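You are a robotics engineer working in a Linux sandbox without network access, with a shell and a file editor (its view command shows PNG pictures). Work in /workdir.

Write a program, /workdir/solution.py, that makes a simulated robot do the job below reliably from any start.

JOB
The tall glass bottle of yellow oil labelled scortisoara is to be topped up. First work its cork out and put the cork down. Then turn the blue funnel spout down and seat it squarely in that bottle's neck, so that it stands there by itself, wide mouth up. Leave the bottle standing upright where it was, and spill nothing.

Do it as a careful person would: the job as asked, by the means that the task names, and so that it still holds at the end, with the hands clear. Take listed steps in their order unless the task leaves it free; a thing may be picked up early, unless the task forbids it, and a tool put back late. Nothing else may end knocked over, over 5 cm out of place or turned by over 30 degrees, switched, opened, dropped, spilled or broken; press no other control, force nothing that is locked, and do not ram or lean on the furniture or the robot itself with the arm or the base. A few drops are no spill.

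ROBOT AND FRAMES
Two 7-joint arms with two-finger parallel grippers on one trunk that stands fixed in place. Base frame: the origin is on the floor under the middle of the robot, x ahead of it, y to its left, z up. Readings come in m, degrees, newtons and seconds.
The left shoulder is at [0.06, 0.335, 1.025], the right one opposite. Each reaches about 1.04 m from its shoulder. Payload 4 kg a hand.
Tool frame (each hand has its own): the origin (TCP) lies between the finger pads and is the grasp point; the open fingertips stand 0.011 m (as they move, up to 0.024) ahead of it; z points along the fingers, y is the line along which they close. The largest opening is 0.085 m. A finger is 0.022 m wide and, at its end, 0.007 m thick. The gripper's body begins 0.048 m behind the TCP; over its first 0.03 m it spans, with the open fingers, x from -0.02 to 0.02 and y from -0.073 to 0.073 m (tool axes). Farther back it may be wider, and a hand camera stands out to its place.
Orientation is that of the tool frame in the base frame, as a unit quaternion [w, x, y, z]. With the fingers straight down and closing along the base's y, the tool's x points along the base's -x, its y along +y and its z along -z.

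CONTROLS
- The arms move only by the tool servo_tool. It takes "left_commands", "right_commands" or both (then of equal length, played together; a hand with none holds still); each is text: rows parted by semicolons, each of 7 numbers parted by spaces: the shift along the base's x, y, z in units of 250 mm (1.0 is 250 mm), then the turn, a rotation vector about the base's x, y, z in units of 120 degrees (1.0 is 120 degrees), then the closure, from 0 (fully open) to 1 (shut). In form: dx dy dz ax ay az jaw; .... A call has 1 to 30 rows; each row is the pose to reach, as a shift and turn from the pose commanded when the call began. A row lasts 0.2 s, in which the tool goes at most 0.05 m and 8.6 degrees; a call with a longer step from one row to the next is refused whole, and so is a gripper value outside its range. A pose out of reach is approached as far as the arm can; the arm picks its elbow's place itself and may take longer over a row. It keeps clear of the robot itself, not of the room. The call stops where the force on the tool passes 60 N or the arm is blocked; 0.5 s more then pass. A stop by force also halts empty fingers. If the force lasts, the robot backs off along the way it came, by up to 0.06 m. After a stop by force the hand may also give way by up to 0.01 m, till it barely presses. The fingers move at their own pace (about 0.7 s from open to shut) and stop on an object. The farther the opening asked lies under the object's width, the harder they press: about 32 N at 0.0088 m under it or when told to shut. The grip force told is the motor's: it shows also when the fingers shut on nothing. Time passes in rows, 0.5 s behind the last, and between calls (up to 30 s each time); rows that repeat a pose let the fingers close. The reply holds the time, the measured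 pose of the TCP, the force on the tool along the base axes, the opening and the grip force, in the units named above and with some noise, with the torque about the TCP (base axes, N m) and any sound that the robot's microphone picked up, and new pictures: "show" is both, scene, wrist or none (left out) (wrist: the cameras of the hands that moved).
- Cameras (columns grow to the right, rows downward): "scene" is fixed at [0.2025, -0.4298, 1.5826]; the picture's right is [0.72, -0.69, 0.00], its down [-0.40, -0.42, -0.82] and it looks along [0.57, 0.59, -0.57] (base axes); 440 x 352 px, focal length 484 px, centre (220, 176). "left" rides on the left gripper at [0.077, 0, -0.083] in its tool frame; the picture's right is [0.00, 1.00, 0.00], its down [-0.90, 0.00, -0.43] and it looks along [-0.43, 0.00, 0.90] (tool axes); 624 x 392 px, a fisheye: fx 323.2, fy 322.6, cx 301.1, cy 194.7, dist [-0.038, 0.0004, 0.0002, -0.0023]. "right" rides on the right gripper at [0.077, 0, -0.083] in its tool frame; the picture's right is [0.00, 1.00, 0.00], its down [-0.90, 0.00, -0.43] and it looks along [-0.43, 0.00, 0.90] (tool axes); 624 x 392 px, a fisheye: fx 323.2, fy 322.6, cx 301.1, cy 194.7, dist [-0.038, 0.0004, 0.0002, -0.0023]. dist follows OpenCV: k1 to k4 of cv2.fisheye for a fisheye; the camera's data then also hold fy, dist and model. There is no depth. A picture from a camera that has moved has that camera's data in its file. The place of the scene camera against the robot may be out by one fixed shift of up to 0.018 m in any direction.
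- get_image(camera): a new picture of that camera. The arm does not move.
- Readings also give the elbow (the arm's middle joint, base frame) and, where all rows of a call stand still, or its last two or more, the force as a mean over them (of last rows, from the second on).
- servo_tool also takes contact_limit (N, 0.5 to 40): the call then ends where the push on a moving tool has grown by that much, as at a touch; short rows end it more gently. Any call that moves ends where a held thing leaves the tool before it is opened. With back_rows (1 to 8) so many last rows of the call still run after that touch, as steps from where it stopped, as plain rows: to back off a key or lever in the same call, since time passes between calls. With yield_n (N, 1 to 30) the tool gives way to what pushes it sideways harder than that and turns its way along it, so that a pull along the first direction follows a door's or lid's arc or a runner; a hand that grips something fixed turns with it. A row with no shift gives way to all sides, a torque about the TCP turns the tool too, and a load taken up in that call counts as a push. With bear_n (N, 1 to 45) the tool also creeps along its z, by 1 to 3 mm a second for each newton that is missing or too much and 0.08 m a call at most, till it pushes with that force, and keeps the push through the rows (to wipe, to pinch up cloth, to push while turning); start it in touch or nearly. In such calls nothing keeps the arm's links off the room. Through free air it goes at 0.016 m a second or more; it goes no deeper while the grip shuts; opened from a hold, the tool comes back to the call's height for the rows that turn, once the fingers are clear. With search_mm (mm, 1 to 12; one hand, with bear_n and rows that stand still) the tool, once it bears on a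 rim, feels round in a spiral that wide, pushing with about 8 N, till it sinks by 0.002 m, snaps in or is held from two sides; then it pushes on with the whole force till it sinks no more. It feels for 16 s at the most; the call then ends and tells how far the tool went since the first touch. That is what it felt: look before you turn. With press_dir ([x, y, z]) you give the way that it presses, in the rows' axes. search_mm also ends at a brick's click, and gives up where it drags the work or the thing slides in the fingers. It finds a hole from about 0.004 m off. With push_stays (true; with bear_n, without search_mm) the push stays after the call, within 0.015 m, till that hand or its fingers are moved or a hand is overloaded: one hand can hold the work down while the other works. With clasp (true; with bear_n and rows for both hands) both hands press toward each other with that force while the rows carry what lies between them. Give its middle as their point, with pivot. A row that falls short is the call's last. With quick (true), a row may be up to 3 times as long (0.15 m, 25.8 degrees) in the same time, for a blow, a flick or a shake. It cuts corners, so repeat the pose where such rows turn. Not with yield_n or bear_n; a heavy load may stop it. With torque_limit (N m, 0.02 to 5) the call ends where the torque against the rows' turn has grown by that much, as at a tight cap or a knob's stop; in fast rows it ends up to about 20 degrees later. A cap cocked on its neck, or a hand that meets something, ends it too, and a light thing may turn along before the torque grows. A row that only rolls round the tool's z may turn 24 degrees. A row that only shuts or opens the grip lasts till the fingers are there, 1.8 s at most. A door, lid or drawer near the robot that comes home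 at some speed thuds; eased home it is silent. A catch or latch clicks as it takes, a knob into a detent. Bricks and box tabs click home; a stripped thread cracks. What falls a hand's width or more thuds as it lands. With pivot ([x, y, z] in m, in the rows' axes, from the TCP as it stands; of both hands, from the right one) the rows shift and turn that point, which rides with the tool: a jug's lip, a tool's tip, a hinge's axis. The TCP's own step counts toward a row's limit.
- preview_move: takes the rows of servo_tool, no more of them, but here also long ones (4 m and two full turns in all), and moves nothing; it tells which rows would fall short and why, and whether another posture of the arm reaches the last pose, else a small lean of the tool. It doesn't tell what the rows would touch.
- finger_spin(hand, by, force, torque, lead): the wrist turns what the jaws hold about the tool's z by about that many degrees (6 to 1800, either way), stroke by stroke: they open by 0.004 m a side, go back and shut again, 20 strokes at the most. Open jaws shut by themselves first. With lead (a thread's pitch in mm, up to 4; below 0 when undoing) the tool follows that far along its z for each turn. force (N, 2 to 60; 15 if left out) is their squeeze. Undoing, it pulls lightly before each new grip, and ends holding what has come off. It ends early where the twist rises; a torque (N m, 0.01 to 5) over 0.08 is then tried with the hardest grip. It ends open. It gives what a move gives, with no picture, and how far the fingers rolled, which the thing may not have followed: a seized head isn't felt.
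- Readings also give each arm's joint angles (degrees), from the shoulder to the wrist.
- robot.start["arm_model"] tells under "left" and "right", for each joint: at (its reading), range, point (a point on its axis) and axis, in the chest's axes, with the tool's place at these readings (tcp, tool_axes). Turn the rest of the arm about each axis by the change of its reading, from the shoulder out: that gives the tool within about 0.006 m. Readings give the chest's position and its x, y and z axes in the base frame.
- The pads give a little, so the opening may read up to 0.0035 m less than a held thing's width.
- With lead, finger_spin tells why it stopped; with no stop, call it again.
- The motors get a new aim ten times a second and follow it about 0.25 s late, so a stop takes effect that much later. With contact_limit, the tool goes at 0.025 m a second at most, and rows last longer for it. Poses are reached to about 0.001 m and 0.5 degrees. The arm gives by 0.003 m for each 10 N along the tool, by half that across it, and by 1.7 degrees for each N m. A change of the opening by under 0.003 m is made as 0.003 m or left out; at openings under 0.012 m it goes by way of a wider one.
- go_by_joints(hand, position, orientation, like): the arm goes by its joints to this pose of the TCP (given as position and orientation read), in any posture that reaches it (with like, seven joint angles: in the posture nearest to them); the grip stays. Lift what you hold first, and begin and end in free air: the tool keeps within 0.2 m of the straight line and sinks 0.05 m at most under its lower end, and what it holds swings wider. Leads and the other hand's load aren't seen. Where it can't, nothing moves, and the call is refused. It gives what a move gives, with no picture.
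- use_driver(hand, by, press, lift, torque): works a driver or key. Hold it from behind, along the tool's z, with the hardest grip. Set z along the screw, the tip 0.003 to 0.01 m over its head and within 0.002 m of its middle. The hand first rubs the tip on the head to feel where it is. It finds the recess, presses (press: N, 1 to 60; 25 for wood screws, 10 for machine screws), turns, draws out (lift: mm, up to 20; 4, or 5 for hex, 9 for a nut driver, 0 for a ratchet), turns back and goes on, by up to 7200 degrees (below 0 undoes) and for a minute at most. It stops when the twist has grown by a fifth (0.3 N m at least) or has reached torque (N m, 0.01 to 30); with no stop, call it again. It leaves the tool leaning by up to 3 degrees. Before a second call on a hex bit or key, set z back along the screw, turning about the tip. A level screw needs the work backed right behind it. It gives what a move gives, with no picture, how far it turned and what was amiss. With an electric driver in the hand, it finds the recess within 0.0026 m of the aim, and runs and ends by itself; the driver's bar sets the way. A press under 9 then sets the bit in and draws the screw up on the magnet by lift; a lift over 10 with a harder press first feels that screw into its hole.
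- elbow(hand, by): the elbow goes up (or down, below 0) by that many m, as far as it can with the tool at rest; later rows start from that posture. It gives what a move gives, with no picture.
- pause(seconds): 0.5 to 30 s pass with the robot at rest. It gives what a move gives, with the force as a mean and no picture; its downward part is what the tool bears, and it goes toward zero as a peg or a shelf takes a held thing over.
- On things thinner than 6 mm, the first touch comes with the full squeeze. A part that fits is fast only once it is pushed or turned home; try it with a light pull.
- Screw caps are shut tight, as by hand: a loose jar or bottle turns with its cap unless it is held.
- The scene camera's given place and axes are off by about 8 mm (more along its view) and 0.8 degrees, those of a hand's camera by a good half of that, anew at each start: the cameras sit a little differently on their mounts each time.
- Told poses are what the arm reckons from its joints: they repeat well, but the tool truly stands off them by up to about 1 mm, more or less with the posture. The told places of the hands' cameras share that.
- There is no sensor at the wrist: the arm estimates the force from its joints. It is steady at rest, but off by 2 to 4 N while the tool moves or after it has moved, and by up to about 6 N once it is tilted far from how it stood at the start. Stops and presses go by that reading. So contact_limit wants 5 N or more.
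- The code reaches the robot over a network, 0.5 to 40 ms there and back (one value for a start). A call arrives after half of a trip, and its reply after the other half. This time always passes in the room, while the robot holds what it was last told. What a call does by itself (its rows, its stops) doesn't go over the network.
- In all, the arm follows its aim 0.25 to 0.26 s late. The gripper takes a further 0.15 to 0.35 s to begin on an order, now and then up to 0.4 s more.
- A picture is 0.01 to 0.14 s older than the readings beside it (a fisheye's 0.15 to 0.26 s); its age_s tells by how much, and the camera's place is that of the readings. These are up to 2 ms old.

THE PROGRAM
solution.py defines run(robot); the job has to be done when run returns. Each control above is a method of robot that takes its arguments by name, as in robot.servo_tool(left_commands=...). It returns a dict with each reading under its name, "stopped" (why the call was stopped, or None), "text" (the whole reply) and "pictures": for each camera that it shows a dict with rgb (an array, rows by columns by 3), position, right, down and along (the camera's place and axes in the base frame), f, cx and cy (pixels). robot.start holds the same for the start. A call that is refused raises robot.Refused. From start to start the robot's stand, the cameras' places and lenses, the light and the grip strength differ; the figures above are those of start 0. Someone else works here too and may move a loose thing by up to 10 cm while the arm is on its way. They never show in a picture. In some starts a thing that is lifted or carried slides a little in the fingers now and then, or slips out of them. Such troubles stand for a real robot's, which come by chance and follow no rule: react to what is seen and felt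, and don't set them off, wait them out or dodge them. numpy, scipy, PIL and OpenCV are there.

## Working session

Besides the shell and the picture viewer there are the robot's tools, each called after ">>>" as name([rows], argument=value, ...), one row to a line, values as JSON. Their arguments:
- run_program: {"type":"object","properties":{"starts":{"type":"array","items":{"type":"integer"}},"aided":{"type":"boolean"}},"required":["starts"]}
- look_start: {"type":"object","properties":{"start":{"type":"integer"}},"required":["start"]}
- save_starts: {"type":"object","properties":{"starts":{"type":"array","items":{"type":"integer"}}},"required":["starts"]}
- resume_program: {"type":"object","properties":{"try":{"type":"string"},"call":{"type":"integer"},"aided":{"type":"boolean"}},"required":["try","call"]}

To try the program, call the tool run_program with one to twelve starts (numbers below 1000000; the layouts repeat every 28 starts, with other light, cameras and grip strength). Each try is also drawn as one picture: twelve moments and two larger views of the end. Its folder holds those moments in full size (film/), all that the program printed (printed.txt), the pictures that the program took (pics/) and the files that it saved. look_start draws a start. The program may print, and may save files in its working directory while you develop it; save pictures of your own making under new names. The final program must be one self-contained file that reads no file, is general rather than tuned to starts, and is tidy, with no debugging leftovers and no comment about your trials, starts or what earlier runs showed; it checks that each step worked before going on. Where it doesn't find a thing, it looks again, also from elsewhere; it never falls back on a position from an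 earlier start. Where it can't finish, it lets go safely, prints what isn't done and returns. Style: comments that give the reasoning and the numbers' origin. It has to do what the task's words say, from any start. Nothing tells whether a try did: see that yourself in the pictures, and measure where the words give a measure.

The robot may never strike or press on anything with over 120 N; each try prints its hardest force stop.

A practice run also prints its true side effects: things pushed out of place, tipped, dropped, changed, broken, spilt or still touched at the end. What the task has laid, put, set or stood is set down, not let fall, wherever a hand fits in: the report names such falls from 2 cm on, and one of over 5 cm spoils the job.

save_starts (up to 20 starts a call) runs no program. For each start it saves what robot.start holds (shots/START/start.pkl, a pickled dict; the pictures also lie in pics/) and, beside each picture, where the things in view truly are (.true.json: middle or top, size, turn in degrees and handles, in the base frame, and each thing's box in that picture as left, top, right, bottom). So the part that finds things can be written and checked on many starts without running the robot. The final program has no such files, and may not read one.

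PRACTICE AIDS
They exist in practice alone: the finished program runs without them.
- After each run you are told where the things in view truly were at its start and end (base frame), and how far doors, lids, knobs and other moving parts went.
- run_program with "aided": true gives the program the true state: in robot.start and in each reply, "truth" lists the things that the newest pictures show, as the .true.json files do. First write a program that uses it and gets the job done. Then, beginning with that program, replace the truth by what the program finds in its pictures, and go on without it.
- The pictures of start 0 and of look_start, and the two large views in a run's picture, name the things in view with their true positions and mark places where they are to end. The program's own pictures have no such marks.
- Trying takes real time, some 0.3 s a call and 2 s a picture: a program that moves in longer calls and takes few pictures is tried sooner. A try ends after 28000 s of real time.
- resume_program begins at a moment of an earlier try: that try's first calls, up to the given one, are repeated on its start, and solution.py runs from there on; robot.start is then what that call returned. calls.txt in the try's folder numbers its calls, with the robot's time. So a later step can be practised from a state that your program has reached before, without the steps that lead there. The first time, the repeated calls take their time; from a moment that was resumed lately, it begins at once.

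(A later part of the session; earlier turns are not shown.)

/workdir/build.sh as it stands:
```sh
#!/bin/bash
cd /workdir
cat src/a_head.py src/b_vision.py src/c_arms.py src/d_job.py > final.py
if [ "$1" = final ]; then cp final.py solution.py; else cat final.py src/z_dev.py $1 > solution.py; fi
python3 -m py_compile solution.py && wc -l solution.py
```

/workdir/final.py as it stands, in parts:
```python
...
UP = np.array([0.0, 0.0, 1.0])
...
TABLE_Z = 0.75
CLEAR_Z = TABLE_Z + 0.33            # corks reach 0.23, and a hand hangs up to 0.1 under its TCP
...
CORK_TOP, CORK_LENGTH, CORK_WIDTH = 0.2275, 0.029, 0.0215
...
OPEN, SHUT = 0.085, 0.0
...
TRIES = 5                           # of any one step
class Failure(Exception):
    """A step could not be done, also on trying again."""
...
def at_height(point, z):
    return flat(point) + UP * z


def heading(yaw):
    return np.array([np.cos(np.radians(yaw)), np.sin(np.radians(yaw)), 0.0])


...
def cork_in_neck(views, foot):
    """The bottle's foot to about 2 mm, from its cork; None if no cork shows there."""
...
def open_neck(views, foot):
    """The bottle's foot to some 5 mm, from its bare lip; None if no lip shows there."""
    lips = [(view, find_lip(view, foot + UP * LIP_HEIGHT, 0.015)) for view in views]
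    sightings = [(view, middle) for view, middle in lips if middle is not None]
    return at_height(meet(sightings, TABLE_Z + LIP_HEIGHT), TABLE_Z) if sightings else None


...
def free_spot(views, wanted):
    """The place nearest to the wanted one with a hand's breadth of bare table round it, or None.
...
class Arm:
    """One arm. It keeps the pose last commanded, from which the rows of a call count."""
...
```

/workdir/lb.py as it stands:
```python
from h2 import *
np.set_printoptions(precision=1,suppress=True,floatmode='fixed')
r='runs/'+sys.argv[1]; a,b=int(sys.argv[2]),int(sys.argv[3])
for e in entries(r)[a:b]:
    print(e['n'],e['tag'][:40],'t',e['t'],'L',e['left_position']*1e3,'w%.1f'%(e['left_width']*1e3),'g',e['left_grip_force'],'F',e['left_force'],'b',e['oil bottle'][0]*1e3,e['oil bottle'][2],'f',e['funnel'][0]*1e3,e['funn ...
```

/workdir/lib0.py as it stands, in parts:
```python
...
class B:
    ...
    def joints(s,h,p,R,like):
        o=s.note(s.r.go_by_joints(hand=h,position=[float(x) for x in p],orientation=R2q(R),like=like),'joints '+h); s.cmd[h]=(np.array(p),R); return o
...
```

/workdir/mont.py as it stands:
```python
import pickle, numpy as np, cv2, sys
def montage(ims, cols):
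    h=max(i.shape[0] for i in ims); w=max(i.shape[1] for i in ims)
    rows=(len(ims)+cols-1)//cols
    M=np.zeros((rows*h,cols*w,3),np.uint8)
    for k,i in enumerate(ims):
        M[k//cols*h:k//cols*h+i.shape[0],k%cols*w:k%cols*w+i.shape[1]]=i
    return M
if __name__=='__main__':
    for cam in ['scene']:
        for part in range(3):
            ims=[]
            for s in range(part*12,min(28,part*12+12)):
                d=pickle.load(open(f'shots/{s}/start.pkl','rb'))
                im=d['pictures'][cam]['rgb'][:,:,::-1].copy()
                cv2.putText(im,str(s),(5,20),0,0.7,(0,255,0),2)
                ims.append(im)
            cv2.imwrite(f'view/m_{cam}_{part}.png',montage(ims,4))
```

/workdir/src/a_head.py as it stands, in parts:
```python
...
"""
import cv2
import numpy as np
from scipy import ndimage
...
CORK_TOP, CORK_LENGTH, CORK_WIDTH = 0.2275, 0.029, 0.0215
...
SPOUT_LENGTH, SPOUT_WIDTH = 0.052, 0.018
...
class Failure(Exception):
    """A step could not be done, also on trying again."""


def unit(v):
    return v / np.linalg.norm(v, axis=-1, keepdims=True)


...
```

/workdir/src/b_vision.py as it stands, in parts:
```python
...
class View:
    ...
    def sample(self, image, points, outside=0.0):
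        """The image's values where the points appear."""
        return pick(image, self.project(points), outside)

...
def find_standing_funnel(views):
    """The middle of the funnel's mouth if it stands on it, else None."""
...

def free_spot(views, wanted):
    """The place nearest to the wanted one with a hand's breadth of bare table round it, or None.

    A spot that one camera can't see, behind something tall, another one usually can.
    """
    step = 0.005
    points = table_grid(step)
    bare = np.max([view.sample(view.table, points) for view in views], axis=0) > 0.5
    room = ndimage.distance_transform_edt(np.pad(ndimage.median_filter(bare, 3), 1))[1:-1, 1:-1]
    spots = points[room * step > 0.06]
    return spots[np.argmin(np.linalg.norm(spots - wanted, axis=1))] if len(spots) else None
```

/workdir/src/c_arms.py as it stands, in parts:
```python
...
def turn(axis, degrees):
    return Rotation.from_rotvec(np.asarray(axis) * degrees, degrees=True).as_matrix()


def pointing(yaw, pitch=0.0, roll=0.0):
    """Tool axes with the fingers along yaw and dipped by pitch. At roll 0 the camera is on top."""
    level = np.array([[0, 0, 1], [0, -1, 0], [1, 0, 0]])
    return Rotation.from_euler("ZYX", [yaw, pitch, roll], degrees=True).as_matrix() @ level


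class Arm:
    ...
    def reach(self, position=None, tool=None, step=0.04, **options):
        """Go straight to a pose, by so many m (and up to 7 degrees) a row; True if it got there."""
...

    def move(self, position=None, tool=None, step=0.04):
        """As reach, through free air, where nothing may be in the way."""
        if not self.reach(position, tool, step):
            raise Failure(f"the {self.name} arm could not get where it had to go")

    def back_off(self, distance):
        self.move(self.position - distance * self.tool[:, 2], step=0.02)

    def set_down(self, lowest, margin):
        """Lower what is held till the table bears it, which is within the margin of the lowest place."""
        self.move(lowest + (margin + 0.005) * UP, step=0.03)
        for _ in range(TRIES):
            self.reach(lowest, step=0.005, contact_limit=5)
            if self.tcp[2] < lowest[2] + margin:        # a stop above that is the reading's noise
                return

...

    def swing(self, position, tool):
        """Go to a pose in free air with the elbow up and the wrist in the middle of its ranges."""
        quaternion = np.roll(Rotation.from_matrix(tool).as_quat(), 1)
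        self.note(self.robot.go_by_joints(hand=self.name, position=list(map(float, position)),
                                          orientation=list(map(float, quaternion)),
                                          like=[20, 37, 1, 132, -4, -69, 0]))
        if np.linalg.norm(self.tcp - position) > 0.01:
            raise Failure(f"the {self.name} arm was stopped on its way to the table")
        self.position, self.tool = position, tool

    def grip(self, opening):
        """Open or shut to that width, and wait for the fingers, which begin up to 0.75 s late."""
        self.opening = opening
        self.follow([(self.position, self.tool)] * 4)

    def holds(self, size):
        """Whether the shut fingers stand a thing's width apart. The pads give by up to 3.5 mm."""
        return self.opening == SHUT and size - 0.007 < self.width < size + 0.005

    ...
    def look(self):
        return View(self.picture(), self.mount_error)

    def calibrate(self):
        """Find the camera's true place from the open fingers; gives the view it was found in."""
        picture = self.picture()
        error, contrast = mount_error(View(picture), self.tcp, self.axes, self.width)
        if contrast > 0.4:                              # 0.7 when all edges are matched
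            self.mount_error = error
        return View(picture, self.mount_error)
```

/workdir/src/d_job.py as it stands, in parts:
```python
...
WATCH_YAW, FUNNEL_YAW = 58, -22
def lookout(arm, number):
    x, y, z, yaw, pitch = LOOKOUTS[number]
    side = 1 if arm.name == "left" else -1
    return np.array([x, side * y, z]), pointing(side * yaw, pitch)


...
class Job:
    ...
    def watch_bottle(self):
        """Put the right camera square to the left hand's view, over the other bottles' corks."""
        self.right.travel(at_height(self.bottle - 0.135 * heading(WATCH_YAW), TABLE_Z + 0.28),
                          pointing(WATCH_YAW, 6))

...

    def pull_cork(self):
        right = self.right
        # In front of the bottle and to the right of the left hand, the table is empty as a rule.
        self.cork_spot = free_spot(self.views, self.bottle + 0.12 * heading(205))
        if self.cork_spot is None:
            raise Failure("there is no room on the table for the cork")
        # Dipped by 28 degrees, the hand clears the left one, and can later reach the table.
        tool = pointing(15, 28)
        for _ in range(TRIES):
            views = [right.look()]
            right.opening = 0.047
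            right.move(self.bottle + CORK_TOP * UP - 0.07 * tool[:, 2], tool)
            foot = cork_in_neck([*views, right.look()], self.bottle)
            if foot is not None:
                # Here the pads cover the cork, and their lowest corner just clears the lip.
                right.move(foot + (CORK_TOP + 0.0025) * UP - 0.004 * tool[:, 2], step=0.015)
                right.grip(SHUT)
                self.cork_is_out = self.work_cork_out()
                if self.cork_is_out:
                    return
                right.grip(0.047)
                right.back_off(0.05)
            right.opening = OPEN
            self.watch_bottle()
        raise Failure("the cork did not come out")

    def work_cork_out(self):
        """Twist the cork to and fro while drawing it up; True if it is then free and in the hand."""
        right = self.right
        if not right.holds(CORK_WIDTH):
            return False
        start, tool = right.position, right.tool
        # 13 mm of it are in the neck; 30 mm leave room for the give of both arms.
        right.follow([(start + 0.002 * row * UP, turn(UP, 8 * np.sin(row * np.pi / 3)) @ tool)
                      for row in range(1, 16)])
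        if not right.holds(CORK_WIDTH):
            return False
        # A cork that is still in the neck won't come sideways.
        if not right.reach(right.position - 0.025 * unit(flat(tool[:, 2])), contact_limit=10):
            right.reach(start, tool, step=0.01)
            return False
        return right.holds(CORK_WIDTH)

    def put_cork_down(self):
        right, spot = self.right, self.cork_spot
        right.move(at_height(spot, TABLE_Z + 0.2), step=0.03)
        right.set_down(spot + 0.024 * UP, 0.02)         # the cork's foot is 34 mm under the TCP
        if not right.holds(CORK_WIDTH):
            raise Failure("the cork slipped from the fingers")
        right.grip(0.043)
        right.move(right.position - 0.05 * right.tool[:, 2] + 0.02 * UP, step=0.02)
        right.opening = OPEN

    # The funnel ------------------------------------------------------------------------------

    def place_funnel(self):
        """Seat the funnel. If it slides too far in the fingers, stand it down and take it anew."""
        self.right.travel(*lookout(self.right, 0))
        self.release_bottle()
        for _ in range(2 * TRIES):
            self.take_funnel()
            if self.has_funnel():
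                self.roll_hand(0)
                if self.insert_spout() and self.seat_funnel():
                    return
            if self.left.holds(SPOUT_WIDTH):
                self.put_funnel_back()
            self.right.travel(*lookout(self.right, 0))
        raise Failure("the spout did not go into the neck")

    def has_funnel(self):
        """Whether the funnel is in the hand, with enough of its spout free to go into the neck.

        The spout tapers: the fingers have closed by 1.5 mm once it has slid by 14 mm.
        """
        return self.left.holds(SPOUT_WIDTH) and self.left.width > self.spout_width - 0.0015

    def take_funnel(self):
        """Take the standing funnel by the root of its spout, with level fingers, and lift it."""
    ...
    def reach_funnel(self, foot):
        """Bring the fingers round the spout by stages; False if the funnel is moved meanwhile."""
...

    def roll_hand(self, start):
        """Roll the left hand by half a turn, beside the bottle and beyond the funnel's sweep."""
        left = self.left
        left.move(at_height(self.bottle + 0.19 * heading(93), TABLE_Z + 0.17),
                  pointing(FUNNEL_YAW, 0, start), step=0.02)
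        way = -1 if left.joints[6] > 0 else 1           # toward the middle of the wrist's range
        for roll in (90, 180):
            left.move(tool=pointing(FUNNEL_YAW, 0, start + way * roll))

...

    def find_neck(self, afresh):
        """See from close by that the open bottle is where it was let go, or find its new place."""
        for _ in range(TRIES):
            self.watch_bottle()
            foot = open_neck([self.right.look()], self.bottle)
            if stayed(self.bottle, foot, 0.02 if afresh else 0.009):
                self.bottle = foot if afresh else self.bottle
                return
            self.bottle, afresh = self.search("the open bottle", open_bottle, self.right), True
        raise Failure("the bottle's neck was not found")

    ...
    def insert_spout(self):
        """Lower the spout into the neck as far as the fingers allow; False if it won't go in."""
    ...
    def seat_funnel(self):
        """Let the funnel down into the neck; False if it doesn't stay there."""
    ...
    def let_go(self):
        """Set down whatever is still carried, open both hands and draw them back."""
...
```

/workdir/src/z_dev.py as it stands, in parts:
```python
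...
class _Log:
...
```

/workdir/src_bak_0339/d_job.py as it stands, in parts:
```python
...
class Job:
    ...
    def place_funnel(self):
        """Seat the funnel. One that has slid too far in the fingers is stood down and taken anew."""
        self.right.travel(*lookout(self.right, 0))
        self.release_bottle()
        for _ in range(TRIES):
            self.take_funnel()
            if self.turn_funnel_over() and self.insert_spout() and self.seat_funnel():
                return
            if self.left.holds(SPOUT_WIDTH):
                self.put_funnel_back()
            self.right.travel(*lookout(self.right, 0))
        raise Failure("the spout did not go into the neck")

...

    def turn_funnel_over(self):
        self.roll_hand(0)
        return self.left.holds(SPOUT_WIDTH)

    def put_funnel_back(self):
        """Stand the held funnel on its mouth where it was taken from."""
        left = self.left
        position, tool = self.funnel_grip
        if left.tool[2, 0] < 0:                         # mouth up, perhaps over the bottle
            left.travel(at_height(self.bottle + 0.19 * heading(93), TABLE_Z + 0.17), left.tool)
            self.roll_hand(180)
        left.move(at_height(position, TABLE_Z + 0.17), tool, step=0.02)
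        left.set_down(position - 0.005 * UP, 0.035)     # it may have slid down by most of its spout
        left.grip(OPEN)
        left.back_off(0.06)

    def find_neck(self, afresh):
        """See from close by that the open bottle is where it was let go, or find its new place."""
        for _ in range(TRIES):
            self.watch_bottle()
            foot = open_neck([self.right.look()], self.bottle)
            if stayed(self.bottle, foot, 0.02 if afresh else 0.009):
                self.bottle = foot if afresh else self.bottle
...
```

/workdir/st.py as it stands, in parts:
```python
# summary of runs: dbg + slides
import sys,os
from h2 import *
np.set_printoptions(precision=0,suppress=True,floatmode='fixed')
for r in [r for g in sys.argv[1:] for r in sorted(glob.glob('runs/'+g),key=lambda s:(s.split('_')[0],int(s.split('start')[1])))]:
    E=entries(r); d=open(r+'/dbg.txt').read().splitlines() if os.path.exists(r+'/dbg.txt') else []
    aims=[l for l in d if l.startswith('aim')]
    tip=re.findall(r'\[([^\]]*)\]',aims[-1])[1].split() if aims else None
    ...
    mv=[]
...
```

```bash
cd /workdir && python3 - <<'EOF'
p='src/c_arms.py'; s=open(p).read()
old=s[s.index('    def set_down(self, lowest, margin):'):s.index('    def swing(self')]
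new='''    def roll_over(self):
        """Roll by half a turn about the fingers, toward the middle of the wrist's range."""
        way = -1 if self.joints[6] > 0 else 1
        for _ in range(2):
            self.move(tool=turn(self.tool[:, 2], way * 90) @ self.tool)

    def upside_down(self):
        return self.tool[2, 0] < -0.5

    def set_down(self, lowest, margin):
        """Lower what is held till the table bears it, at most the margin above the lowest place."""
        self.move(lowest + (margin + 0.005) * UP, step=0.03)
        for _ in range(TRIES):
            self.reach(lowest, step=0.005, contact_limit=5)
            if self.tcp[2] < lowest[2] + margin:        # a stop above that is the reading's noise
                return

    def travel(self, position, tool):
        """Go to a pose by way of a height at which the hand clears everything on the table."""
        if self.position[2] < CLEAR_Z - 0.005:
            self.move(at_height(self.position, CLEAR_Z))
        if tool[:, 0] @ self.tool[:, 0] < -0.5:
            self.roll_over()
        self.move(at_height(position, max(position[2], CLEAR_Z)), tool)
        if position[2] < CLEAR_Z:
            self.move(position)

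'''
s=s.replace(old,new)
open(p,'w').write(s)

p='src/d_job.py'; s=open(p).read()
old=s[s.index('    def roll_hand(self, start):'):s.index('    def find_neck(self')]
new='''    def turn_funnel_over(self):
        """Roll the held funnel over, so far from the bottle that its sweep of 0.11 m clears it."""
        left = self.left
        beside = at_height(self.bottle + 0.19 * heading(93), TABLE_Z + 0.17)
        if left.upside_down():                          # it may be over the bottle
            left.travel(beside, pointing(FUNNEL_YAW, 0, 180))
        else:
            left.move(beside, pointing(FUNNEL_YAW), step=0.02)
        left.roll_over()

    def put_funnel_back(self):
        """Stand the held funnel on its mouth where it was taken from."""
        left = self.left
        position, tool = self.funnel_grip
        if left.upside_down():
            self.turn_funnel_over()
        left.move(at_height(position, TABLE_Z + 0.17), tool, step=0.02)
        left.set_down(position - 0.005 * UP, 0.035)     # it may have slid down by most of its spout
        left.grip(OPEN)
        left.back_off(0.06)

'''
s=s.replace(old,new).replace("self.roll_hand(0)","self.turn_funnel_over()")

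old=s[s.index('    def pull_cork(self):'):s.index('    def work_cork_out(self):')]
new='''    def pull_cork(self):
        right = self.right
        # In front of the bottle and to the right of the left hand, the table is empty as a rule.
        self.cork_spot = free_spot(self.views, self.bottle + 0.12 * heading(205))
        if self.cork_spot is None:
            raise Failure("there is no room on the table for the cork")
        # Dipped by 28 degrees, the hand clears the left one, and can later reach the table.
        tool = pointing(15, 28)
        gripped = False
        for _ in range(TRIES):
            views = [right.look()]
            right.opening = 0.047
            right.move(self.bottle + CORK_TOP * UP - 0.07 * tool[:, 2], tool)
            views.append(right.look())
            foot = cork_in_neck(views, self.bottle)
            if foot is not None:
                # Here the pads cover the cork, and their lowest corner just clears the lip.
                right.move(foot + (CORK_TOP + 0.0025) * UP - 0.004 * tool[:, 2], step=0.015)
                right.grip(SHUT)
                gripped = True
                self.cork_is_out = self.work_cork_out()
                if self.cork_is_out:
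                    return
                right.grip(0.047)
                right.back_off(0.05)
            elif gripped and open_neck(views, self.bottle) is not None:
                return                                  # it came out, but left the fingers
            right.opening = OPEN
            self.watch_bottle()
        raise Failure("the cork did not come out")

'''
s=s.replace(old,new)
old=s[s.index('    def put_cork_down(self):'):s.index('    # The funnel ---')]
new='''    def put_cork_down(self):
        right, spot = self.right, self.cork_spot
        right.move(at_height(spot, TABLE_Z + 0.2), step=0.03)
        right.set_down(spot + 0.024 * UP, 0.02)         # the cork's foot is 34 mm under the TCP
        right.grip(0.043)
        right.move(right.position - 0.05 * right.tool[:, 2] + 0.02 * UP, step=0.02)
        right.opening = OPEN

'''
open(p,'w').write(s)
EOF
python3 pv.py 2>&1 | head -5; cat pv.py; grep -n "put_cork_down" runs/018_start54/log.txt
```

```text
Traceback (most recent call last):
  File "/workdir/pv.py", line 4, in <module>
    P=pickle.load(open(sys.argv[1]+'/pics.pkl','rb'))
                       ~~~~~~~~^^^
IndexError: list index out of range
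import sys,pickle,cv2,numpy as np
from mont import montage
# usage: pv.py run [indices] 
P=pickle.load(open(sys.argv[1]+'/pics.pkl','rb'))
idx=[int(i) for i in sys.argv[2].split(',')] if len(sys.argv)>2 else range(len(P))
ims=[]
for i in idx:
    im=P[i]['rgb'][:,:,::-1].copy(); cv2.putText(im,f"{i} {P[i]['cam']} {P[i]['tag'][:40]}",(5,16),0,0.5,(0,255,0),1); ims.append(im)
cv2.imwrite('view/v.png',montage(ims,3 if len(ims)>4 else 2))
106:## 35 put_cork_down servo_tool right 
109:## 36 put_cork_down servo_tool right 
112:## 37 put_cork_down servo_tool right 
115:## 38 put_cork_down servo_tool right 
118:## 39 put_cork_down servo_tool right 
```

```bash
cd /workdir && python3 - <<'EOF'
p='src/a_head.py'; s=open(p).read()
s=s.replace('''    """A step could not be done, also on trying again."""
''','''    """A step could not be done, also on trying again."""


class Slipped(Failure):
    """What a hand carried has left its fingers."""
''')
open(p,'w').write(s)

p='src/c_arms.py'; s=open(p).read()
old=s[s.index('    def move(self, position=None'):s.index('    def back_off(self')]
new='''    def move(self, position=None, tool=None, step=0.04):
        """As reach, through free air, where nothing may be in the way."""
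        arrived = self.reach(position, tool, step)
        if self.opening == SHUT and self.width < 0.008:     # the spout's tip is 11 mm thick
            raise Slipped(f"a thing slipped from the {self.name} hand")
        if not arrived:
            raise Failure(f"the {self.name} arm could not get where it had to go")

'''
s=s.replace(old,new)
open(p,'w').write(s)

p='src/b_vision.py'; s=open(p).read()
s=s.replace('''def free_spot(views, wanted):''','''def cork_on_table(view, spot):
    """Whether the cork stands or lies within 3 cm of the spot."""
    offsets = np.mgrid[-0.03:0.031:0.003, -0.03:0.031:0.003, 0.009:0.01].reshape(3, -1).T
    return view.sample(view.cork, spot + offsets).mean() > 0.03     # it covers a tenth or more


def free_spot(views, wanted):''')
open(p,'w').write(s)

p='src/d_job.py'; s=open(p).read()
old=s[s.index('    def put_cork_down(self):'):s.index('    # The funnel ---')]
new='''    def put_cork_down(self):
        """Stand the cork on the table. Its loss on the way is told, but doesn't stop the job."""
        right, spot = self.right, self.cork_spot
        if right.holds(CORK_WIDTH):
            with suppress(Slipped):
                right.move(at_height(spot, TABLE_Z + 0.2), step=0.03)
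                right.set_down(spot + 0.024 * UP, 0.02)     # its foot is 34 mm under the TCP
            right.grip(0.043)
            right.move(right.position - 0.05 * right.tool[:, 2] + 0.02 * UP, step=0.02)
        right.opening = OPEN
        if not cork_on_table(right.look(), spot):
            print("Not done, as it slipped from the fingers: putting the cork down")

'''
s=s.replace(old,new)
old=s[s.index('        for _ in range(2 * TRIES):'):s.index('        raise Failure("the spout did not go')]
new='''        for _ in range(2 * TRIES):
            with suppress(Slipped):
                self.take_funnel()
                if self.has_funnel():
                    self.turn_funnel_over()
                    if self.insert_spout() and self.seat_funnel():
                        return
                if self.left.holds(SPOUT_WIDTH):
                    self.put_funnel_back()
            self.right.travel(*lookout(self.right, 0))
'''
s=s.replace(old,new)
open(p,'w').write(s)
p='src/a_head.py'; s=open(p).read()
s=s.replace('import cv2\n','from contextlib import suppress\n\nimport cv2\n')
open(p,'w').write(s)
EOF
cat > x4.py <<'EOF'
# resume in the middle of an older try: the cork is out, the left hand is near the funnel
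def run(robot):
    log=_Log(robot); job=Job(log)
    try:
        job.left.calibrate()
        job.bottle=np.array([0.889,-0.038,TABLE_Z])
        foot=find_standing_funnel([job.left.look()]); print('foot',foot)
        job.left.position=at_height(job.left.position,job.left.position[2])
        tr=job.left.travel
        job.left.travel=lambda p,t: job.left.move(p,t)
        ok=job.reach_funnel(foot); print('reach',ok)
        job.left.travel=tr
        if ok: job.left.back_off(0.06)
        job.right.opening=OPEN
        job.right.travel(*lookout(job.right,0)); job.right.calibrate()
        job.release_bottle=lambda: None
        job.place_funnel(); job.let_go()
    finally: _pk.dump(log.pics,open('pics.pkl','wb'))
EOF
./build.sh x4.py
```

```text
1068 solution.py
```

>>> resume_program(try="011_start11", call=24, aided=true)

```text
start 11: the program ran to its end; ended at 122 s after 62 calls; force stops 0; side effects: none; picture: runs/024_start11/film.png
truly, at the start (base frame, m): oil bottle middle [0.889, -0.038, 0.855], turned -52.0 degrees; funnel middle [0.88, 0.14, 0.812], turned -90.0 degrees
truly, at the end (base frame, m): oil bottle middle [0.889, -0.038, 0.855], turned -52.0 degrees; funnel middle [0.895, -0.031, 0.976], turned 53.0 degrees; cork middle [0.883, -0.176, 0.964], turned -16.0 degrees; cork middle [0.884, -0.253, 0.963], turned -1.0 degrees; cork middle [0.889, -0.331, 0.965], turned -36.0 degrees; cork middle [0.97, -0.216, 0.968], turned -15.0 degrees; cork middle [0.95, -0.336, 0.966], turned -35.0 degrees; oil bottle middle [0.883, -0.176, 0.856], turned -16.0 degrees; oil bottle middle [0.884, -0.253, 0.855], turned -1.0 degrees; cork middle [0.783, -0.087, 0.764], turned -52.0 degrees; oil bottle middle [0.889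, -0.331, 0.856], turned -36.0 degrees; oil bottle middle [0.97, -0.216, 0.858], turned -15.0 degrees; oil bottle middle [0.95, -0.336, 0.857], turned -35.0 degrees; pliers handle middle [1.071, -0.327, 0.762], turned to -0.0 degrees (shut 0.0, open 7.0); pliers middle [1.11, -0.325, 0.761], turned 60.0 degrees
truly, parts that move: tare button slides from 0 (shut) to 1 (open) mm: -0 at the start, -0 to -0 on the way, -0 at the end; pliers handle turns from 0 (shut) to 7 (open) degrees: -0 at the start, -0 to -0 on the way, -0 at the end; scale power button slides from 0 (shut) to 1 (open) mm: -0 at the start, -0 to -0 on the way, -0 at the end
foot [0.87940831 0.14965142 0.75      ]
reach True
```

```bash
cd /workdir && python3 st.py '024_*' && sed -n '/def put_cork_down/,/def reach_funnel/p' src/d_job.py && tail -22 solution.py | head -5
```

```text
024_start11 aims 1 downs 1 tip ['39.7', '0.9', '5.1'] seat ['47/2']
    def put_cork_down(self):
        """Stand the cork on the table. Its loss on the way is told, but doesn't stop the job."""
        right, spot = self.right, self.cork_spot
        if right.holds(CORK_WIDTH):
            with suppress(Slipped):
                right.move(at_height(spot, TABLE_Z + 0.2), step=0.03)
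                right.set_down(spot + 0.024 * UP, 0.02)     # its foot is 34 mm under the TCP
            right.grip(0.043)
            right.move(right.position - 0.05 * right.tool[:, 2] + 0.02 * UP, step=0.02)
        right.opening = OPEN
        if not cork_on_table(right.look(), spot):
            print("Not done, as it slipped from the fingers: putting the cork down")

    # The funnel ------------------------------------------------------------------------------

    def place_funnel(self):
        """Seat the funnel. If it slides too far in the fingers, stand it down and take it anew."""
        self.right.travel(*lookout(self.right, 0))
        self.release_bottle()
        for _ in range(2 * TRIES):
            with suppress(Slipped):
                self.take_funnel()
                if self.has_funnel():
                    self.turn_funnel_over()
                    if self.insert_spout() and self.seat_funnel():
                        return
                if self.left.holds(SPOUT_WIDTH):
                    self.put_funnel_back()
            self.right.travel(*lookout(self.right, 0))
        raise Failure("the spout did not go into the neck")

    def has_funnel(self):
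        """Whether the funnel is in the hand, with enough of its spout free to go into the neck.

        The spout tapers: the fingers have closed by 1.5 mm once it has slid by 14 mm.
        """
        return self.left.holds(SPOUT_WIDTH) and self.left.width > self.spout_width - 0.0015

    def take_funnel(self):
        """Take the standing funnel by the root of its spout, with level fingers, and lift it."""
        left = self.left
        for _ in range(TRIES):
            left.opening = OPEN
            left.travel(*lookout(left, 0))
            if self.reach_funnel(self.search("the funnel", find_standing_funnel, left, self.right)):
                left.grip(SHUT)
                self.funnel_grip, self.spout_width = (left.position, left.tool), left.width
                if left.holds(SPOUT_WIDTH):
                    left.move(at_height(left.position, TABLE_Z + 0.17), step=0.015)
                    return
                left.grip(OPEN)
        raise Failure("the funnel could not be picked up")

    def reach_funnel(self, foot):
    try: _run(log)
    finally: _pk.dump(log.pics,open('pics.pkl','wb'))

def DBG(*a): print(*a,file=open('dbg.txt','a'))
# resume in the middle of an older try: the cork is out, the left hand is near the funnel
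```

>>> resume_program(try="011_start11", call=26, aided=true)

```text
start 11: the program crashed; ended at 54 s after 4 calls; force stops 0; side effects: none; picture: runs/025_start11/film.png
truly, at the start (base frame, m): oil bottle middle [0.889, -0.038, 0.855], turned -52.0 degrees; funnel middle [0.88, 0.14, 0.812], turned -90.0 degrees
truly, at the end (base frame, m): oil bottle middle [0.889, -0.038, 0.855], turned -52.0 degrees; funnel middle [0.819, 0.194, 0.812], turned -90.0 degrees; cork middle [0.883, -0.176, 0.964], turned -16.0 degrees; cork middle [0.884, -0.253, 0.963], turned -1.0 degrees; oil bottle middle [0.883, -0.176, 0.856], turned -16.0 degrees; cork middle [0.889, -0.331, 0.965], turned -36.0 degrees; cork middle [0.97, -0.216, 0.968], turned -15.0 degrees; oil bottle middle [0.884, -0.253, 0.855], turned -1.0 degrees; cork middle [0.783, -0.087, 0.764], turned -52.0 degrees; cork middle [0.95, -0.336, 0.966], turned -35.0 degrees; oil bottle middle [0.889, -0.331, 0.856], turned -36.0 degrees; oil bottle middle [0.97, -0.216, 0.858], turned -15.0 degrees; oil bottle middle [0.95, -0.336, 0.857], turned -35.0 degrees; tall paper cup middle [1.098, 0.252, 0.801], turned -22.0 degrees; candle pot middle [1.078, 0.344, 0.78], turned -20.0 degrees; tare button middle [0.829, -0.469, 0.769], slid to -0.0 (shut 0.0, open 0.001)
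truly, parts that move: tare button slides from 0 (shut) to 1 (open) mm: -0 at the start, -0 to -0 on the way, -0 at the end
foot None
Traceback (most recent call last):
  File "solution.py", line 1061, in run
    ok=job.reach_funnel(foot); print('reach',ok)
  File "solution.py", line 860, in reach_funnel
    yaw = -np.degrees(np.arccos(np.clip((foot[0] - WRIST_X) / (HAND_LENGTH + 0.06), 0.4, 0.9)))
                                         ~~~~^^^
TypeError: 'NoneType' object is not subscriptable
```

```bash
cd /workdir && cat > x4.py <<'EOF'
# resume in the middle of an older try: the cork is out, the left hand is near the funnel
def run(robot):
    log=_Log(robot); job=Job(log)
    try:
        job.bottle=np.array([0.889,-0.038,TABLE_Z])
        for arm in (job.left,job.right):
            arm.travel(*lookout(arm,0)); arm.calibrate()
        job.release_bottle=lambda: None
        # the first sighting is the place from before the move
        real=job.search; n=[0]
        def search(what,find,*arms):
            f=real(what,find,*arms); n[0]+=1; print(what,f)
            return np.array([0.88,0.15,TABLE_Z])+np.array([0.0,-0.03,0]) if n[0]==1 else f
        job.search=search
        job.place_funnel(); job.let_go()
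    finally: _pk.dump(log.pics,open('pics.pkl','wb'))
EOF
./build.sh x4.py
```

```text
1066 solution.py
```

>>> resume_program(try="011_start11", call=26, aided=true)

```text
start 11: the program ran to its end; ended at 124 s after 63 calls; force stops 0; side effects: none; picture: runs/026_start11/film.png
truly, at the start (base frame, m): oil bottle middle [0.889, -0.038, 0.855], turned -52.0 degrees; funnel middle [0.88, 0.14, 0.812], turned -90.0 degrees
truly, at the end (base frame, m): oil bottle middle [0.889, -0.038, 0.855], turned -52.0 degrees; funnel middle [0.898, -0.035, 0.976], turned 23.0 degrees; cork middle [0.883, -0.176, 0.964], turned -16.0 degrees; cork middle [0.884, -0.253, 0.963], turned -1.0 degrees; cork middle [0.889, -0.331, 0.965], turned -36.0 degrees; cork middle [0.97, -0.216, 0.968], turned -15.0 degrees; cork middle [0.95, -0.336, 0.966], turned -35.0 degrees; oil bottle middle [0.883, -0.176, 0.856], turned -16.0 degrees; oil bottle middle [0.884, -0.253, 0.855], turned -1.0 degrees; cork middle [0.783, -0.087, 0.764], turned -52.0 degrees; oil bottle middle [0.889, -0.331, 0.856], turned -36.0 degrees; oil bottle middle [0.97, -0.216, 0.858], turned -15.0 degrees; oil bottle middle [0.95, -0.336, 0.857], turned -35.0 degrees; pliers handle middle [1.071, -0.327, 0.762], turned to -0.0 degrees (shut 0.0, open 7.0); pliers middle [1.11, -0.325, 0.761], turned 60.0 degrees
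truly, parts that move: tare button slides from 0 (shut) to 1 (open) mm: -0 at the start, -0 to -0 on the way, -0 at the end; scale power button slides from 0 (shut) to 1 (open) mm: -0 at the start, -0 to -0 on the way, -0 at the end; pliers handle turns from 0 (shut) to 7 (open) degrees: -0 at the start, -0 to -0 on the way, -0 at the end
the funnel [0.81986384 0.20150373 0.75      ]
the funnel [0.82001734 0.20137393 0.75      ]
```

```bash
cd /workdir && cat > x5.py <<'EOF'
# forced losses: the cork in its carry, the funnel early in its first lift
_move=Arm.move; _st=dict(cork=False,funnel=False)
def _drop(arm):
    arm.grip(0.05); arm.grip(SHUT)
def _m(self,position=None,tool=None,step=0.04):
    who=_sys._getframe(1).f_code.co_name
    if who=='put_cork_down' and not _st['cork']:
        _st['cork']=True; _move(self,at_height(position,TABLE_Z+0.07),tool,step); _drop(self)
    if who=='take_funnel' and not _st['funnel']:
        _st['funnel']=True; _move(self,self.position+0.02*UP,tool,step); _drop(self)
    return _move(self,position,tool,step)
Arm.move=_m
EOF
./build.sh x5.py
```

```text
1062 solution.py
```

>>> run_program(starts=[34,5], aided=true)

```text
start 34: the program ran to its end; ended at 161 s after 116 calls; force stops 0; side effects: none; picture: runs/027_start34/film.png
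truly, at the start (base frame, m): oil bottle middle [0.889, -0.088, 0.855], turned -52.0 degrees; funnel middle [0.88, 0.09, 0.812], turned -90.0 degrees
truly, at the end (base frame, m): oil bottle middle [0.889, -0.089, 0.855], turned -49.0 degrees; funnel middle [0.894, -0.081, 0.976], turned 56.0 degrees; cork middle [0.883, -0.226, 0.964], turned -16.0 degrees; cork middle [0.884, -0.303, 0.963], turned -1.0 degrees; cork middle [0.889, -0.381, 0.965], turned -36.0 degrees; cork middle [0.97, -0.266, 0.968], turned -15.0 degrees; cork middle [0.95, -0.386, 0.966], turned -35.0 degrees; oil bottle middle [0.883, -0.226, 0.856], turned -16.0 degrees; oil bottle middle [0.884, -0.303, 0.855], turned -1.0 degrees; cork middle [0.783, -0.14, 0.764], turned -51.0 degrees; oil bottle middle [0.889, -0.381, 0.856], turned -36.0 degrees; oil bottle middle [0.97, -0.266, 0.858], turned -15.0 degrees; oil bottle middle [0.95, -0.386, 0.857], turned -35.0 degrees; tare button middle [0.829, -0.519, 0.769], slid to -0.0 (shut 0.0, open 0.001); scale power button middle [0.926, -0.506, 0.769], slid to -0.0 (shut 0.0, open 0.001); pliers handle middle [1.071, -0.377, 0.762], turned to -0.0 degrees (shut 0.0, open 7.0)
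truly, parts that move: pliers handle turns from 0 (shut) to 7 (open) degrees: -0 at the start, -0 to -0 on the way, -0 at the end; tare button slides from 0 (shut) to 1 (open) mm: -0 at the start, -0 to -0 on the way, -0 at the end; scale power button slides from 0 (shut) to 1 (open) mm: -0 at the start, -0 to -0 on the way, -0 at the end

start 5: the program ran to its end; ended at 163 s after 121 calls; force stops 0; side effects: none; picture: runs/027_start5/film.png
truly, at the start (base frame, m): oil bottle middle [0.889, 0.012, 0.855], turned -52.0 degrees; funnel middle [0.88, 0.19, 0.812], turned -90.0 degrees
truly, at the end (base frame, m): oil bottle middle [0.89, 0.012, 0.855], turned -53.0 degrees; funnel middle [0.896, 0.02, 0.976], turned 52.0 degrees; cork middle [0.883, -0.126, 0.964], turned -16.0 degrees; cork middle [0.884, -0.203, 0.963], turned -1.0 degrees; cork middle [0.889, -0.281, 0.965], turned -36.0 degrees; cork middle [0.97, -0.166, 0.968], turned -15.0 degrees; oil bottle middle [0.883, -0.126, 0.856], turned -16.0 degrees; cork middle [0.95, -0.286, 0.966], turned -35.0 degrees; oil bottle middle [0.884, -0.203, 0.855], turned -1.0 degrees; cork middle [0.784, -0.038, 0.764], turned -60.0 degrees; oil bottle middle [0.889, -0.281, 0.856], turned -36.0 degrees; oil bottle middle [0.97, -0.166, 0.858], turned -15.0 degrees; oil bottle middle [0.95, -0.286, 0.857], turned -35.0 degrees; pliers handle middle [1.071, -0.277, 0.762], turned to -0.0 degrees (shut 0.0, open 7.0); pliers middle [1.11, -0.275, 0.761], turned 60.0 degrees
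truly, parts that move: tare button slides from 0 (shut) to 1 (open) mm: -0 at the start, -0 to -0 on the way, -0 at the end; pliers handle turns from 0 (shut) to 7 (open) degrees: -0 at the start, -0 to -0 on the way, -0 at the end; scale power button slides from 0 (shut) to 1 (open) mm: -0 at the start, -0 to -0 on the way, -0 at the end
```

```bash
cd /workdir && python3 st.py '027_*'; python3 h2.py '027_*'; python3 lb.py 027_start34 33 70 | cut -c1-150; cat runs/027_start*/printed.txt
```

```text
027_start5 aims 2 downs 1 tip ['40.2', '0.8', '3.3'] seat ['47/2']
027_start34 aims 1 downs 1 tip ['37.9', '2.4', '7.2'] seat ['45/2']
027_start5 32 pull_cork c[-14.  -0.  12.]/0 w21.6 f36; 61 take_funnel<pl f[-24.   9.   9.]/0 w18.4 f36; 64 take_funnel<pl f[-44.   9.  18.]/0 w16.8 f35; 86 take_funnel<pl f[-24.  10.   9.]/0 w18.4 f36
027_start34 32 pull_cork c[-15.   1.  12.]/0 w21.6 f31; 61 take_funnel<pl f[-24.   9.  10.]/0 w18.4 f31; 64 take_funnel<pl f[-44.   9.   9.]/0 w16.7 f31; 65 take_funnel<pl f[-49.   8.   8.]/1 w16.4 f31; 86 take_funnel<pl f[-25.   9.  10.]/0 w18.0 f31
33 work_cork_out<pull_cork servo_tool right t 52.1 L [889.0 -89.7 860.5] w47.5 g 27.3 F [ 1.8 -1.3  3.7] b [889.0 -89.0 855.0] 0 f [880.0  90.0 812.0]
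34 work_cork_out<pull_cork servo_tool right t 53.6 L [889.0 -89.7 860.5] w47.5 g 27.0 F [ 2.3 -1.2  2.8] b [889.0 -89.0 855.0] 0 f [880.0  90.0 812.0]
35 put_cork_down servo_tool right t 55.7 L [889.0 -89.7 860.5] w47.5 g 26.9 F [ 1.8 -0.8  3.6] b [889.0 -89.0 855.0] 0 f [880.0  90.0 812.0] 0
36 put_cork_down servo_tool right t 57.4 L [889.0 -89.7 860.5] w47.5 g 27.3 F [ 2.1 -1.1  3.6] b [889.0 -89.0 855.0] 0 f [880.0  90.0 812.0] 0
37 put_cork_down servo_tool right t 59.5 L [889.1 -89.7 860.5] w47.5 g 27.2 F [ 2.0 -1.1  3.4] b [889.0 -89.0 855.0] 0 f [880.0  90.0 812.0] 0
38 put_cork_down servo_tool right t 61.1 L [889.0 -89.7 860.5] w47.2 g 27.1 F [ 2.2 -1.2  3.7] b [889.0 -89.0 855.0] 0 f [880.0  90.0 812.0] 0
39 put_cork_down servo_tool right t 63.0 L [889.1 -89.7 860.5] w47.2 g 27.2 F [ 1.5 -1.1  3.5] b [889.0 -89.0 855.0] 0 f [880.0  90.0 812.0] 0
40 put_cork_down servo_tool right t 64.3 L [889.1 -89.7 860.5] w47.2 g 26.7 F [ 2.2 -1.4  3.6] b [889.0 -89.0 855.0] 0 f [880.0  90.0 812.0] 0
41 put_cork_down pause t 65.3 L [889.1 -89.7 860.5] w47.2 g 27.0 F [ 1.8 -0.8  3.2] b [889.0 -89.0 855.0] 0 f [880.0  90.0 812.0] 0
42 put_cork_down get_image right t 65.3 L [889.1 -89.7 860.5] w47.2 g 27.0 F [ 1.8 -0.8  3.2] b [889.0 -89.0 855.0] 0 f [880.0  90.0 812.0] 0
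43 place_funnel servo_tool right t 66.9 L [889.1 -89.7 860.5] w47.2 g 27.1 F [ 1.7 -0.9  3.5] b [889.0 -89.0 855.0] 0 f [880.0  90.0 812.0] 0
44 place_funnel servo_tool right t 68.3 L [889.1 -89.7 860.5] w47.2 g 27.0 F [ 1.4 -0.9  3.4] b [889.0 -89.0 856.0] 0 f [880.0  90.0 812.0] 0
45 release_bottle<place_funnel servo_tool l t 70.2 L [889.0 -89.5 860.1] w85.1 g 0.0 F [ 2.0 -0.6  0.0] b [889.0 -89.0 855.0] 0 f [880.0  90.0 812.0] 
46 release_bottle<place_funnel servo_tool l t 71.3 L [847.5 -46.4 860.7] w85.1 g 0.0 F [ 1.7 -2.7 -1.5] b [889.0 -89.0 855.0] 0 f [880.0  90.0 812.0] 
47 take_funnel<place_funnel servo_tool left t 73.0 L [ 847.5  -45.7 1079.3] w85.1 g 0.1 F [ 0.6 -1.1 -0.5] b [889.0 -89.0 855.0] 0 f [880.0  90.0 812.
48 take_funnel<place_funnel servo_tool left t 75.7 L [ 600.0  220.4 1080.3] w85.1 g 0.0 F [ 1.3 -1.7 -1.3] b [889.0 -89.0 855.0] 0 f [880.0  90.0 812.
49 search<take_funnel pause t 76.7 L [ 600.3  220.0 1080.0] w85.1 g 0.1 F [ 1.2 -1.8 -1.1] b [889.0 -89.0 855.0] 0 f [880.0  90.0 812.0] 0
50 search<take_funnel get_image left t 76.7 L [ 600.3  220.0 1080.0] w85.1 g 0.1 F [ 1.2 -1.8 -1.1] b [889.0 -89.0 855.0] 0 f [880.0  90.0 812.0] 0
51 search<take_funnel pause t 77.7 L [ 600.3  220.0 1080.1] w85.1 g 0.1 F [ 1.2 -1.5 -1.3] b [889.0 -89.0 855.0] 0 f [880.0  90.0 812.0] 0
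52 search<take_funnel get_image right t 77.7 L [ 600.3  220.0 1080.1] w85.1 g 0.1 F [ 1.2 -1.5 -1.3] b [889.0 -89.0 855.0] 0 f [880.0  90.0 812.0] 0
53 reach_funnel<take_funnel servo_tool left t 79.6 L [ 804.5  139.4 1080.3] w85.1 g 0.0 F [ 1.1  0.2 -1.2] b [889.0 -89.0 855.0] 0 f [880.0  90.0 812.
54 reach_funnel<take_funnel servo_tool left t 81.0 L [804.2 140.2 959.9] w85.1 g 0.0 F [ 1.1 -2.2 -0.9] b [889.0 -89.0 855.0] 0 f [880.0  90.0 812.0] 
55 reach_funnel<take_funnel pause t 82.0 L [804.3 140.3 960.1] w85.1 g 0.0 F [ 1.2 -2.4 -1.0] b [889.0 -89.0 855.0] 0 f [880.0  90.0 812.0] 0
56 reach_funnel<take_funnel get_image left t 82.0 L [804.3 140.3 960.1] w85.1 g 0.0 F [ 1.2 -2.4 -1.0] b [889.0 -89.0 855.0] 0 f [880.0  90.0 812.0] 0
57 reach_funnel<take_funnel servo_tool left t 84.0 L [819.5 131.8 860.7] w85.1 g 0.0 F [ 1.1 -2.1 -0.8] b [889.0 -89.0 855.0] 0 f [880.0  90.0 812.0] 
58 reach_funnel<take_funnel pause t 85.0 L [818.4 131.8 859.5] w85.1 g 0.0 F [ 2.2 -2.0 -0.4] b [889.0 -89.0 855.0] 0 f [880.0  90.0 812.0] 0
59 reach_funnel<take_funnel get_image left t 85.0 L [818.4 131.8 859.5] w85.1 g 0.0 F [ 2.2 -2.0 -0.4] b [889.0 -89.0 855.0] 0 f [880.0  90.0 812.0] 0
60 reach_funnel<take_funnel servo_tool left t 86.8 L [875.3 100.8 836.9] w85.1 g 0.1 F [ 0.8 -0.5 -1.1] b [889.0 -89.0 855.0] 0 f [880.0  90.0 812.0] 
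61 take_funnel<place_funnel servo_tool left t 89.1 L [875.3 101.2 837.0] w18.4 g 30.9 F [ 0.7 -1.2 -0.9] b [889.0 -89.0 855.0] 0 f [880.0  89.0 813.0]
62 take_funnel<place_funnel servo_tool left t 90.0 L [874.5 101.3 856.6] w18.4 g 30.5 F [ 1.4 -2.7 -2.4] b [889.0 -89.0 855.0] 0 f [879.0  89.0 832.0]
63 take_funnel<place_funnel servo_tool left t 91.9 L [874.6 101.3 856.8] w50.0 g 0.0 F [ 1.2 -2.7 -2.4] b [889.0 -89.0 855.0] 0 f [879.0  90.0 812.0] 
64 take_funnel<place_funnel servo_tool left t 93.8 L [874.6 101.3 856.8] w16.7 g 31.1 F [ 1.3 -2.7 -2.2] b [889.0 -89.0 855.0] 0 f [879.0  89.0 813.0]
65 take_funnel<place_funnel servo_tool left t 95.3 L [874.9 100.8 920.1] w16.4 g 30.6 F [ 2.5 -0.8 -1.5] b [889.0 -89.0 855.0] 0 f [879.0  90.0 871.0]
66 put_funnel_back<place_funnel servo_tool  t 96.0 L [875.0 100.8 919.9] w16.4 g 30.7 F [ 2.5 -0.7 -1.7] b [889.0 -89.0 855.0] 0 f [879.0  90.0 871.0]
67 put_funnel_back<place_funnel servo_tool  t 97.0 L [875.5 100.6 872.1] w16.4 g 30.6 F [ 1.5 -2.3  0.0] b [889.0 -89.0 855.0] 0 f [879.0  89.0 823.0]
68 put_funnel_back<place_funnel servo_tool  t 98.5 L [876.3 101.1 860.9] w16.4 g 30.8 F [ 0.2 -1.2  2.0] b [889.0 -89.0 855.0] 0 f [880.0  89.0 812.0]
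69 put_funnel_back<place_funnel servo_tool  t 100.6 L [875.0 100.6 861.4] w85.1 g 0.1 F [ 1.9 -2.7 -1.3] b [889.0 -89.0 855.0] 0 f [879.0  89.0 812.0]
```

```bash
cd /workdir && cat > x5.py <<'EOF'
# forced losses: the cork in its carry, the funnel early in its first lift or once it is rolled over
_move=Arm.move; _st=dict(cork=False,funnel=False)
def _drop(arm,up):
    arm.grip(0.05); _move(arm,arm.position+up*UP); arm.grip(SHUT)
def _m(self,position=None,tool=None,step=0.04):
    who=_sys._getframe(1).f_code.co_name
    late=self.robot.truth['oil bottle']['centre'][1]>-0.06
    if who=='put_cork_down' and not _st['cork']:
        _st['cork']=True; _move(self,at_height(position,TABLE_Z+(0.2 if late else 0.07)),tool,step); _drop(self,0.04)
    if who=='take_funnel' and not _st['funnel'] and not late:
        _st['funnel']=True; _move(self,self.position+0.02*UP,tool,step); _drop(self,0.05)
    if who=='roll_over' and not _st['funnel'] and late and abs(self.tool[2,0])<.5:
        _st['funnel']=True; self.grip(0.07); self.grip(SHUT)
    return _move(self,position,tool,step)
Arm.move=_m
EOF
./build.sh x5.py
```

```text
1065 solution.py
```

>>> run_program(starts=[34,5], aided=true)

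```text
start 34: the program ran to its end; ended at 156 s after 118 calls; force stops 0; side effects: none; picture: runs/028_start34/film.png
truly, at the start (base frame, m): oil bottle middle [0.889, -0.088, 0.855], turned -52.0 degrees; funnel middle [0.88, 0.09, 0.812], turned -90.0 degrees
truly, at the end (base frame, m): oil bottle middle [0.889, -0.089, 0.855], turned -51.0 degrees; funnel middle [0.894, -0.08, 0.976], turned 55.0 degrees; cork middle [0.883, -0.226, 0.964], turned -16.0 degrees; cork middle [0.884, -0.303, 0.963], turned -1.0 degrees; cork middle [0.889, -0.381, 0.965], turned -36.0 degrees; cork middle [0.97, -0.266, 0.968], turned -15.0 degrees; cork middle [0.95, -0.386, 0.966], turned -35.0 degrees; oil bottle middle [0.883, -0.226, 0.856], turned -16.0 degrees; oil bottle middle [0.884, -0.303, 0.855], turned -1.0 degrees; cork middle [0.783, -0.14, 0.764], turned -56.0 degrees; oil bottle middle [0.889, -0.381, 0.856], turned -36.0 degrees; oil bottle middle [0.97, -0.266, 0.858], turned -15.0 degrees; oil bottle middle [0.95, -0.386, 0.857], turned -35.0 degrees; tare button middle [0.829, -0.519, 0.769], slid to -0.0 (shut 0.0, open 0.001); scale power button middle [0.926, -0.506, 0.769], slid to -0.0 (shut 0.0, open 0.001); pliers handle middle [1.071, -0.377, 0.762], turned to -0.0 degrees (shut 0.0, open 7.0)
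truly, parts that move: pliers handle turns from 0 (shut) to 7 (open) degrees: -0 at the start, -0 to -0 on the way, -0 at the end; tare button slides from 0 (shut) to 1 (open) mm: -0 at the start, -0 to -0 on the way, -0 at the end; scale power button slides from 0 (shut) to 1 (open) mm: -0 at the start, -0 to -0 on the way, -0 at the end

start 5: the program ran to its end; ended at 224 s after 155 calls; force stops 0; side effects: none; picture: runs/028_start5/film.png
truly, at the start (base frame, m): oil bottle middle [0.889, 0.012, 0.855], turned -52.0 degrees; funnel middle [0.88, 0.19, 0.812], turned -90.0 degrees
truly, at the end (base frame, m): oil bottle middle [0.889, 0.011, 0.855], turned -54.0 degrees; funnel middle [0.895, 0.018, 0.982], turned 44.0 degrees; cork middle [0.883, -0.126, 0.964], turned -16.0 degrees; cork middle [0.884, -0.203, 0.963], turned -1.0 degrees; cork middle [0.889, -0.281, 0.965], turned -36.0 degrees; cork middle [0.97, -0.166, 0.968], turned -15.0 degrees; cork middle [0.95, -0.286, 0.966], turned -35.0 degrees; oil bottle middle [0.883, -0.126, 0.856], turned -16.0 degrees; oil bottle middle [0.884, -0.203, 0.855], turned -1.0 degrees; cork middle [0.814, -0.027, 0.76], turned -68.0 degrees; oil bottle middle [0.889, -0.281, 0.856], turned -36.0 degrees; oil bottle middle [0.97, -0.166, 0.858], turned -15.0 degrees; oil bottle middle [0.95, -0.286, 0.857], turned -35.0 degrees; pliers handle middle [1.071, -0.277, 0.762], turned to -0.0 degrees (shut 0.0, open 7.0); tall paper cup middle [1.098, 0.302, 0.801], turned -22.0 degrees; pliers middle [1.11, -0.275, 0.761], turned 60.0 degrees
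truly, parts that move: tare button slides from 0 (shut) to 1 (open) mm: -0 at the start, -0 to -0 on the way, -0 at the end; pliers handle turns from 0 (shut) to 7 (open) degrees: -0 at the start, -0 to -0 on the way, -0 at the end; scale power button slides from 0 (shut) to 1 (open) mm: -0 at the start, -0 to -0 on the way, -0 at the end
```

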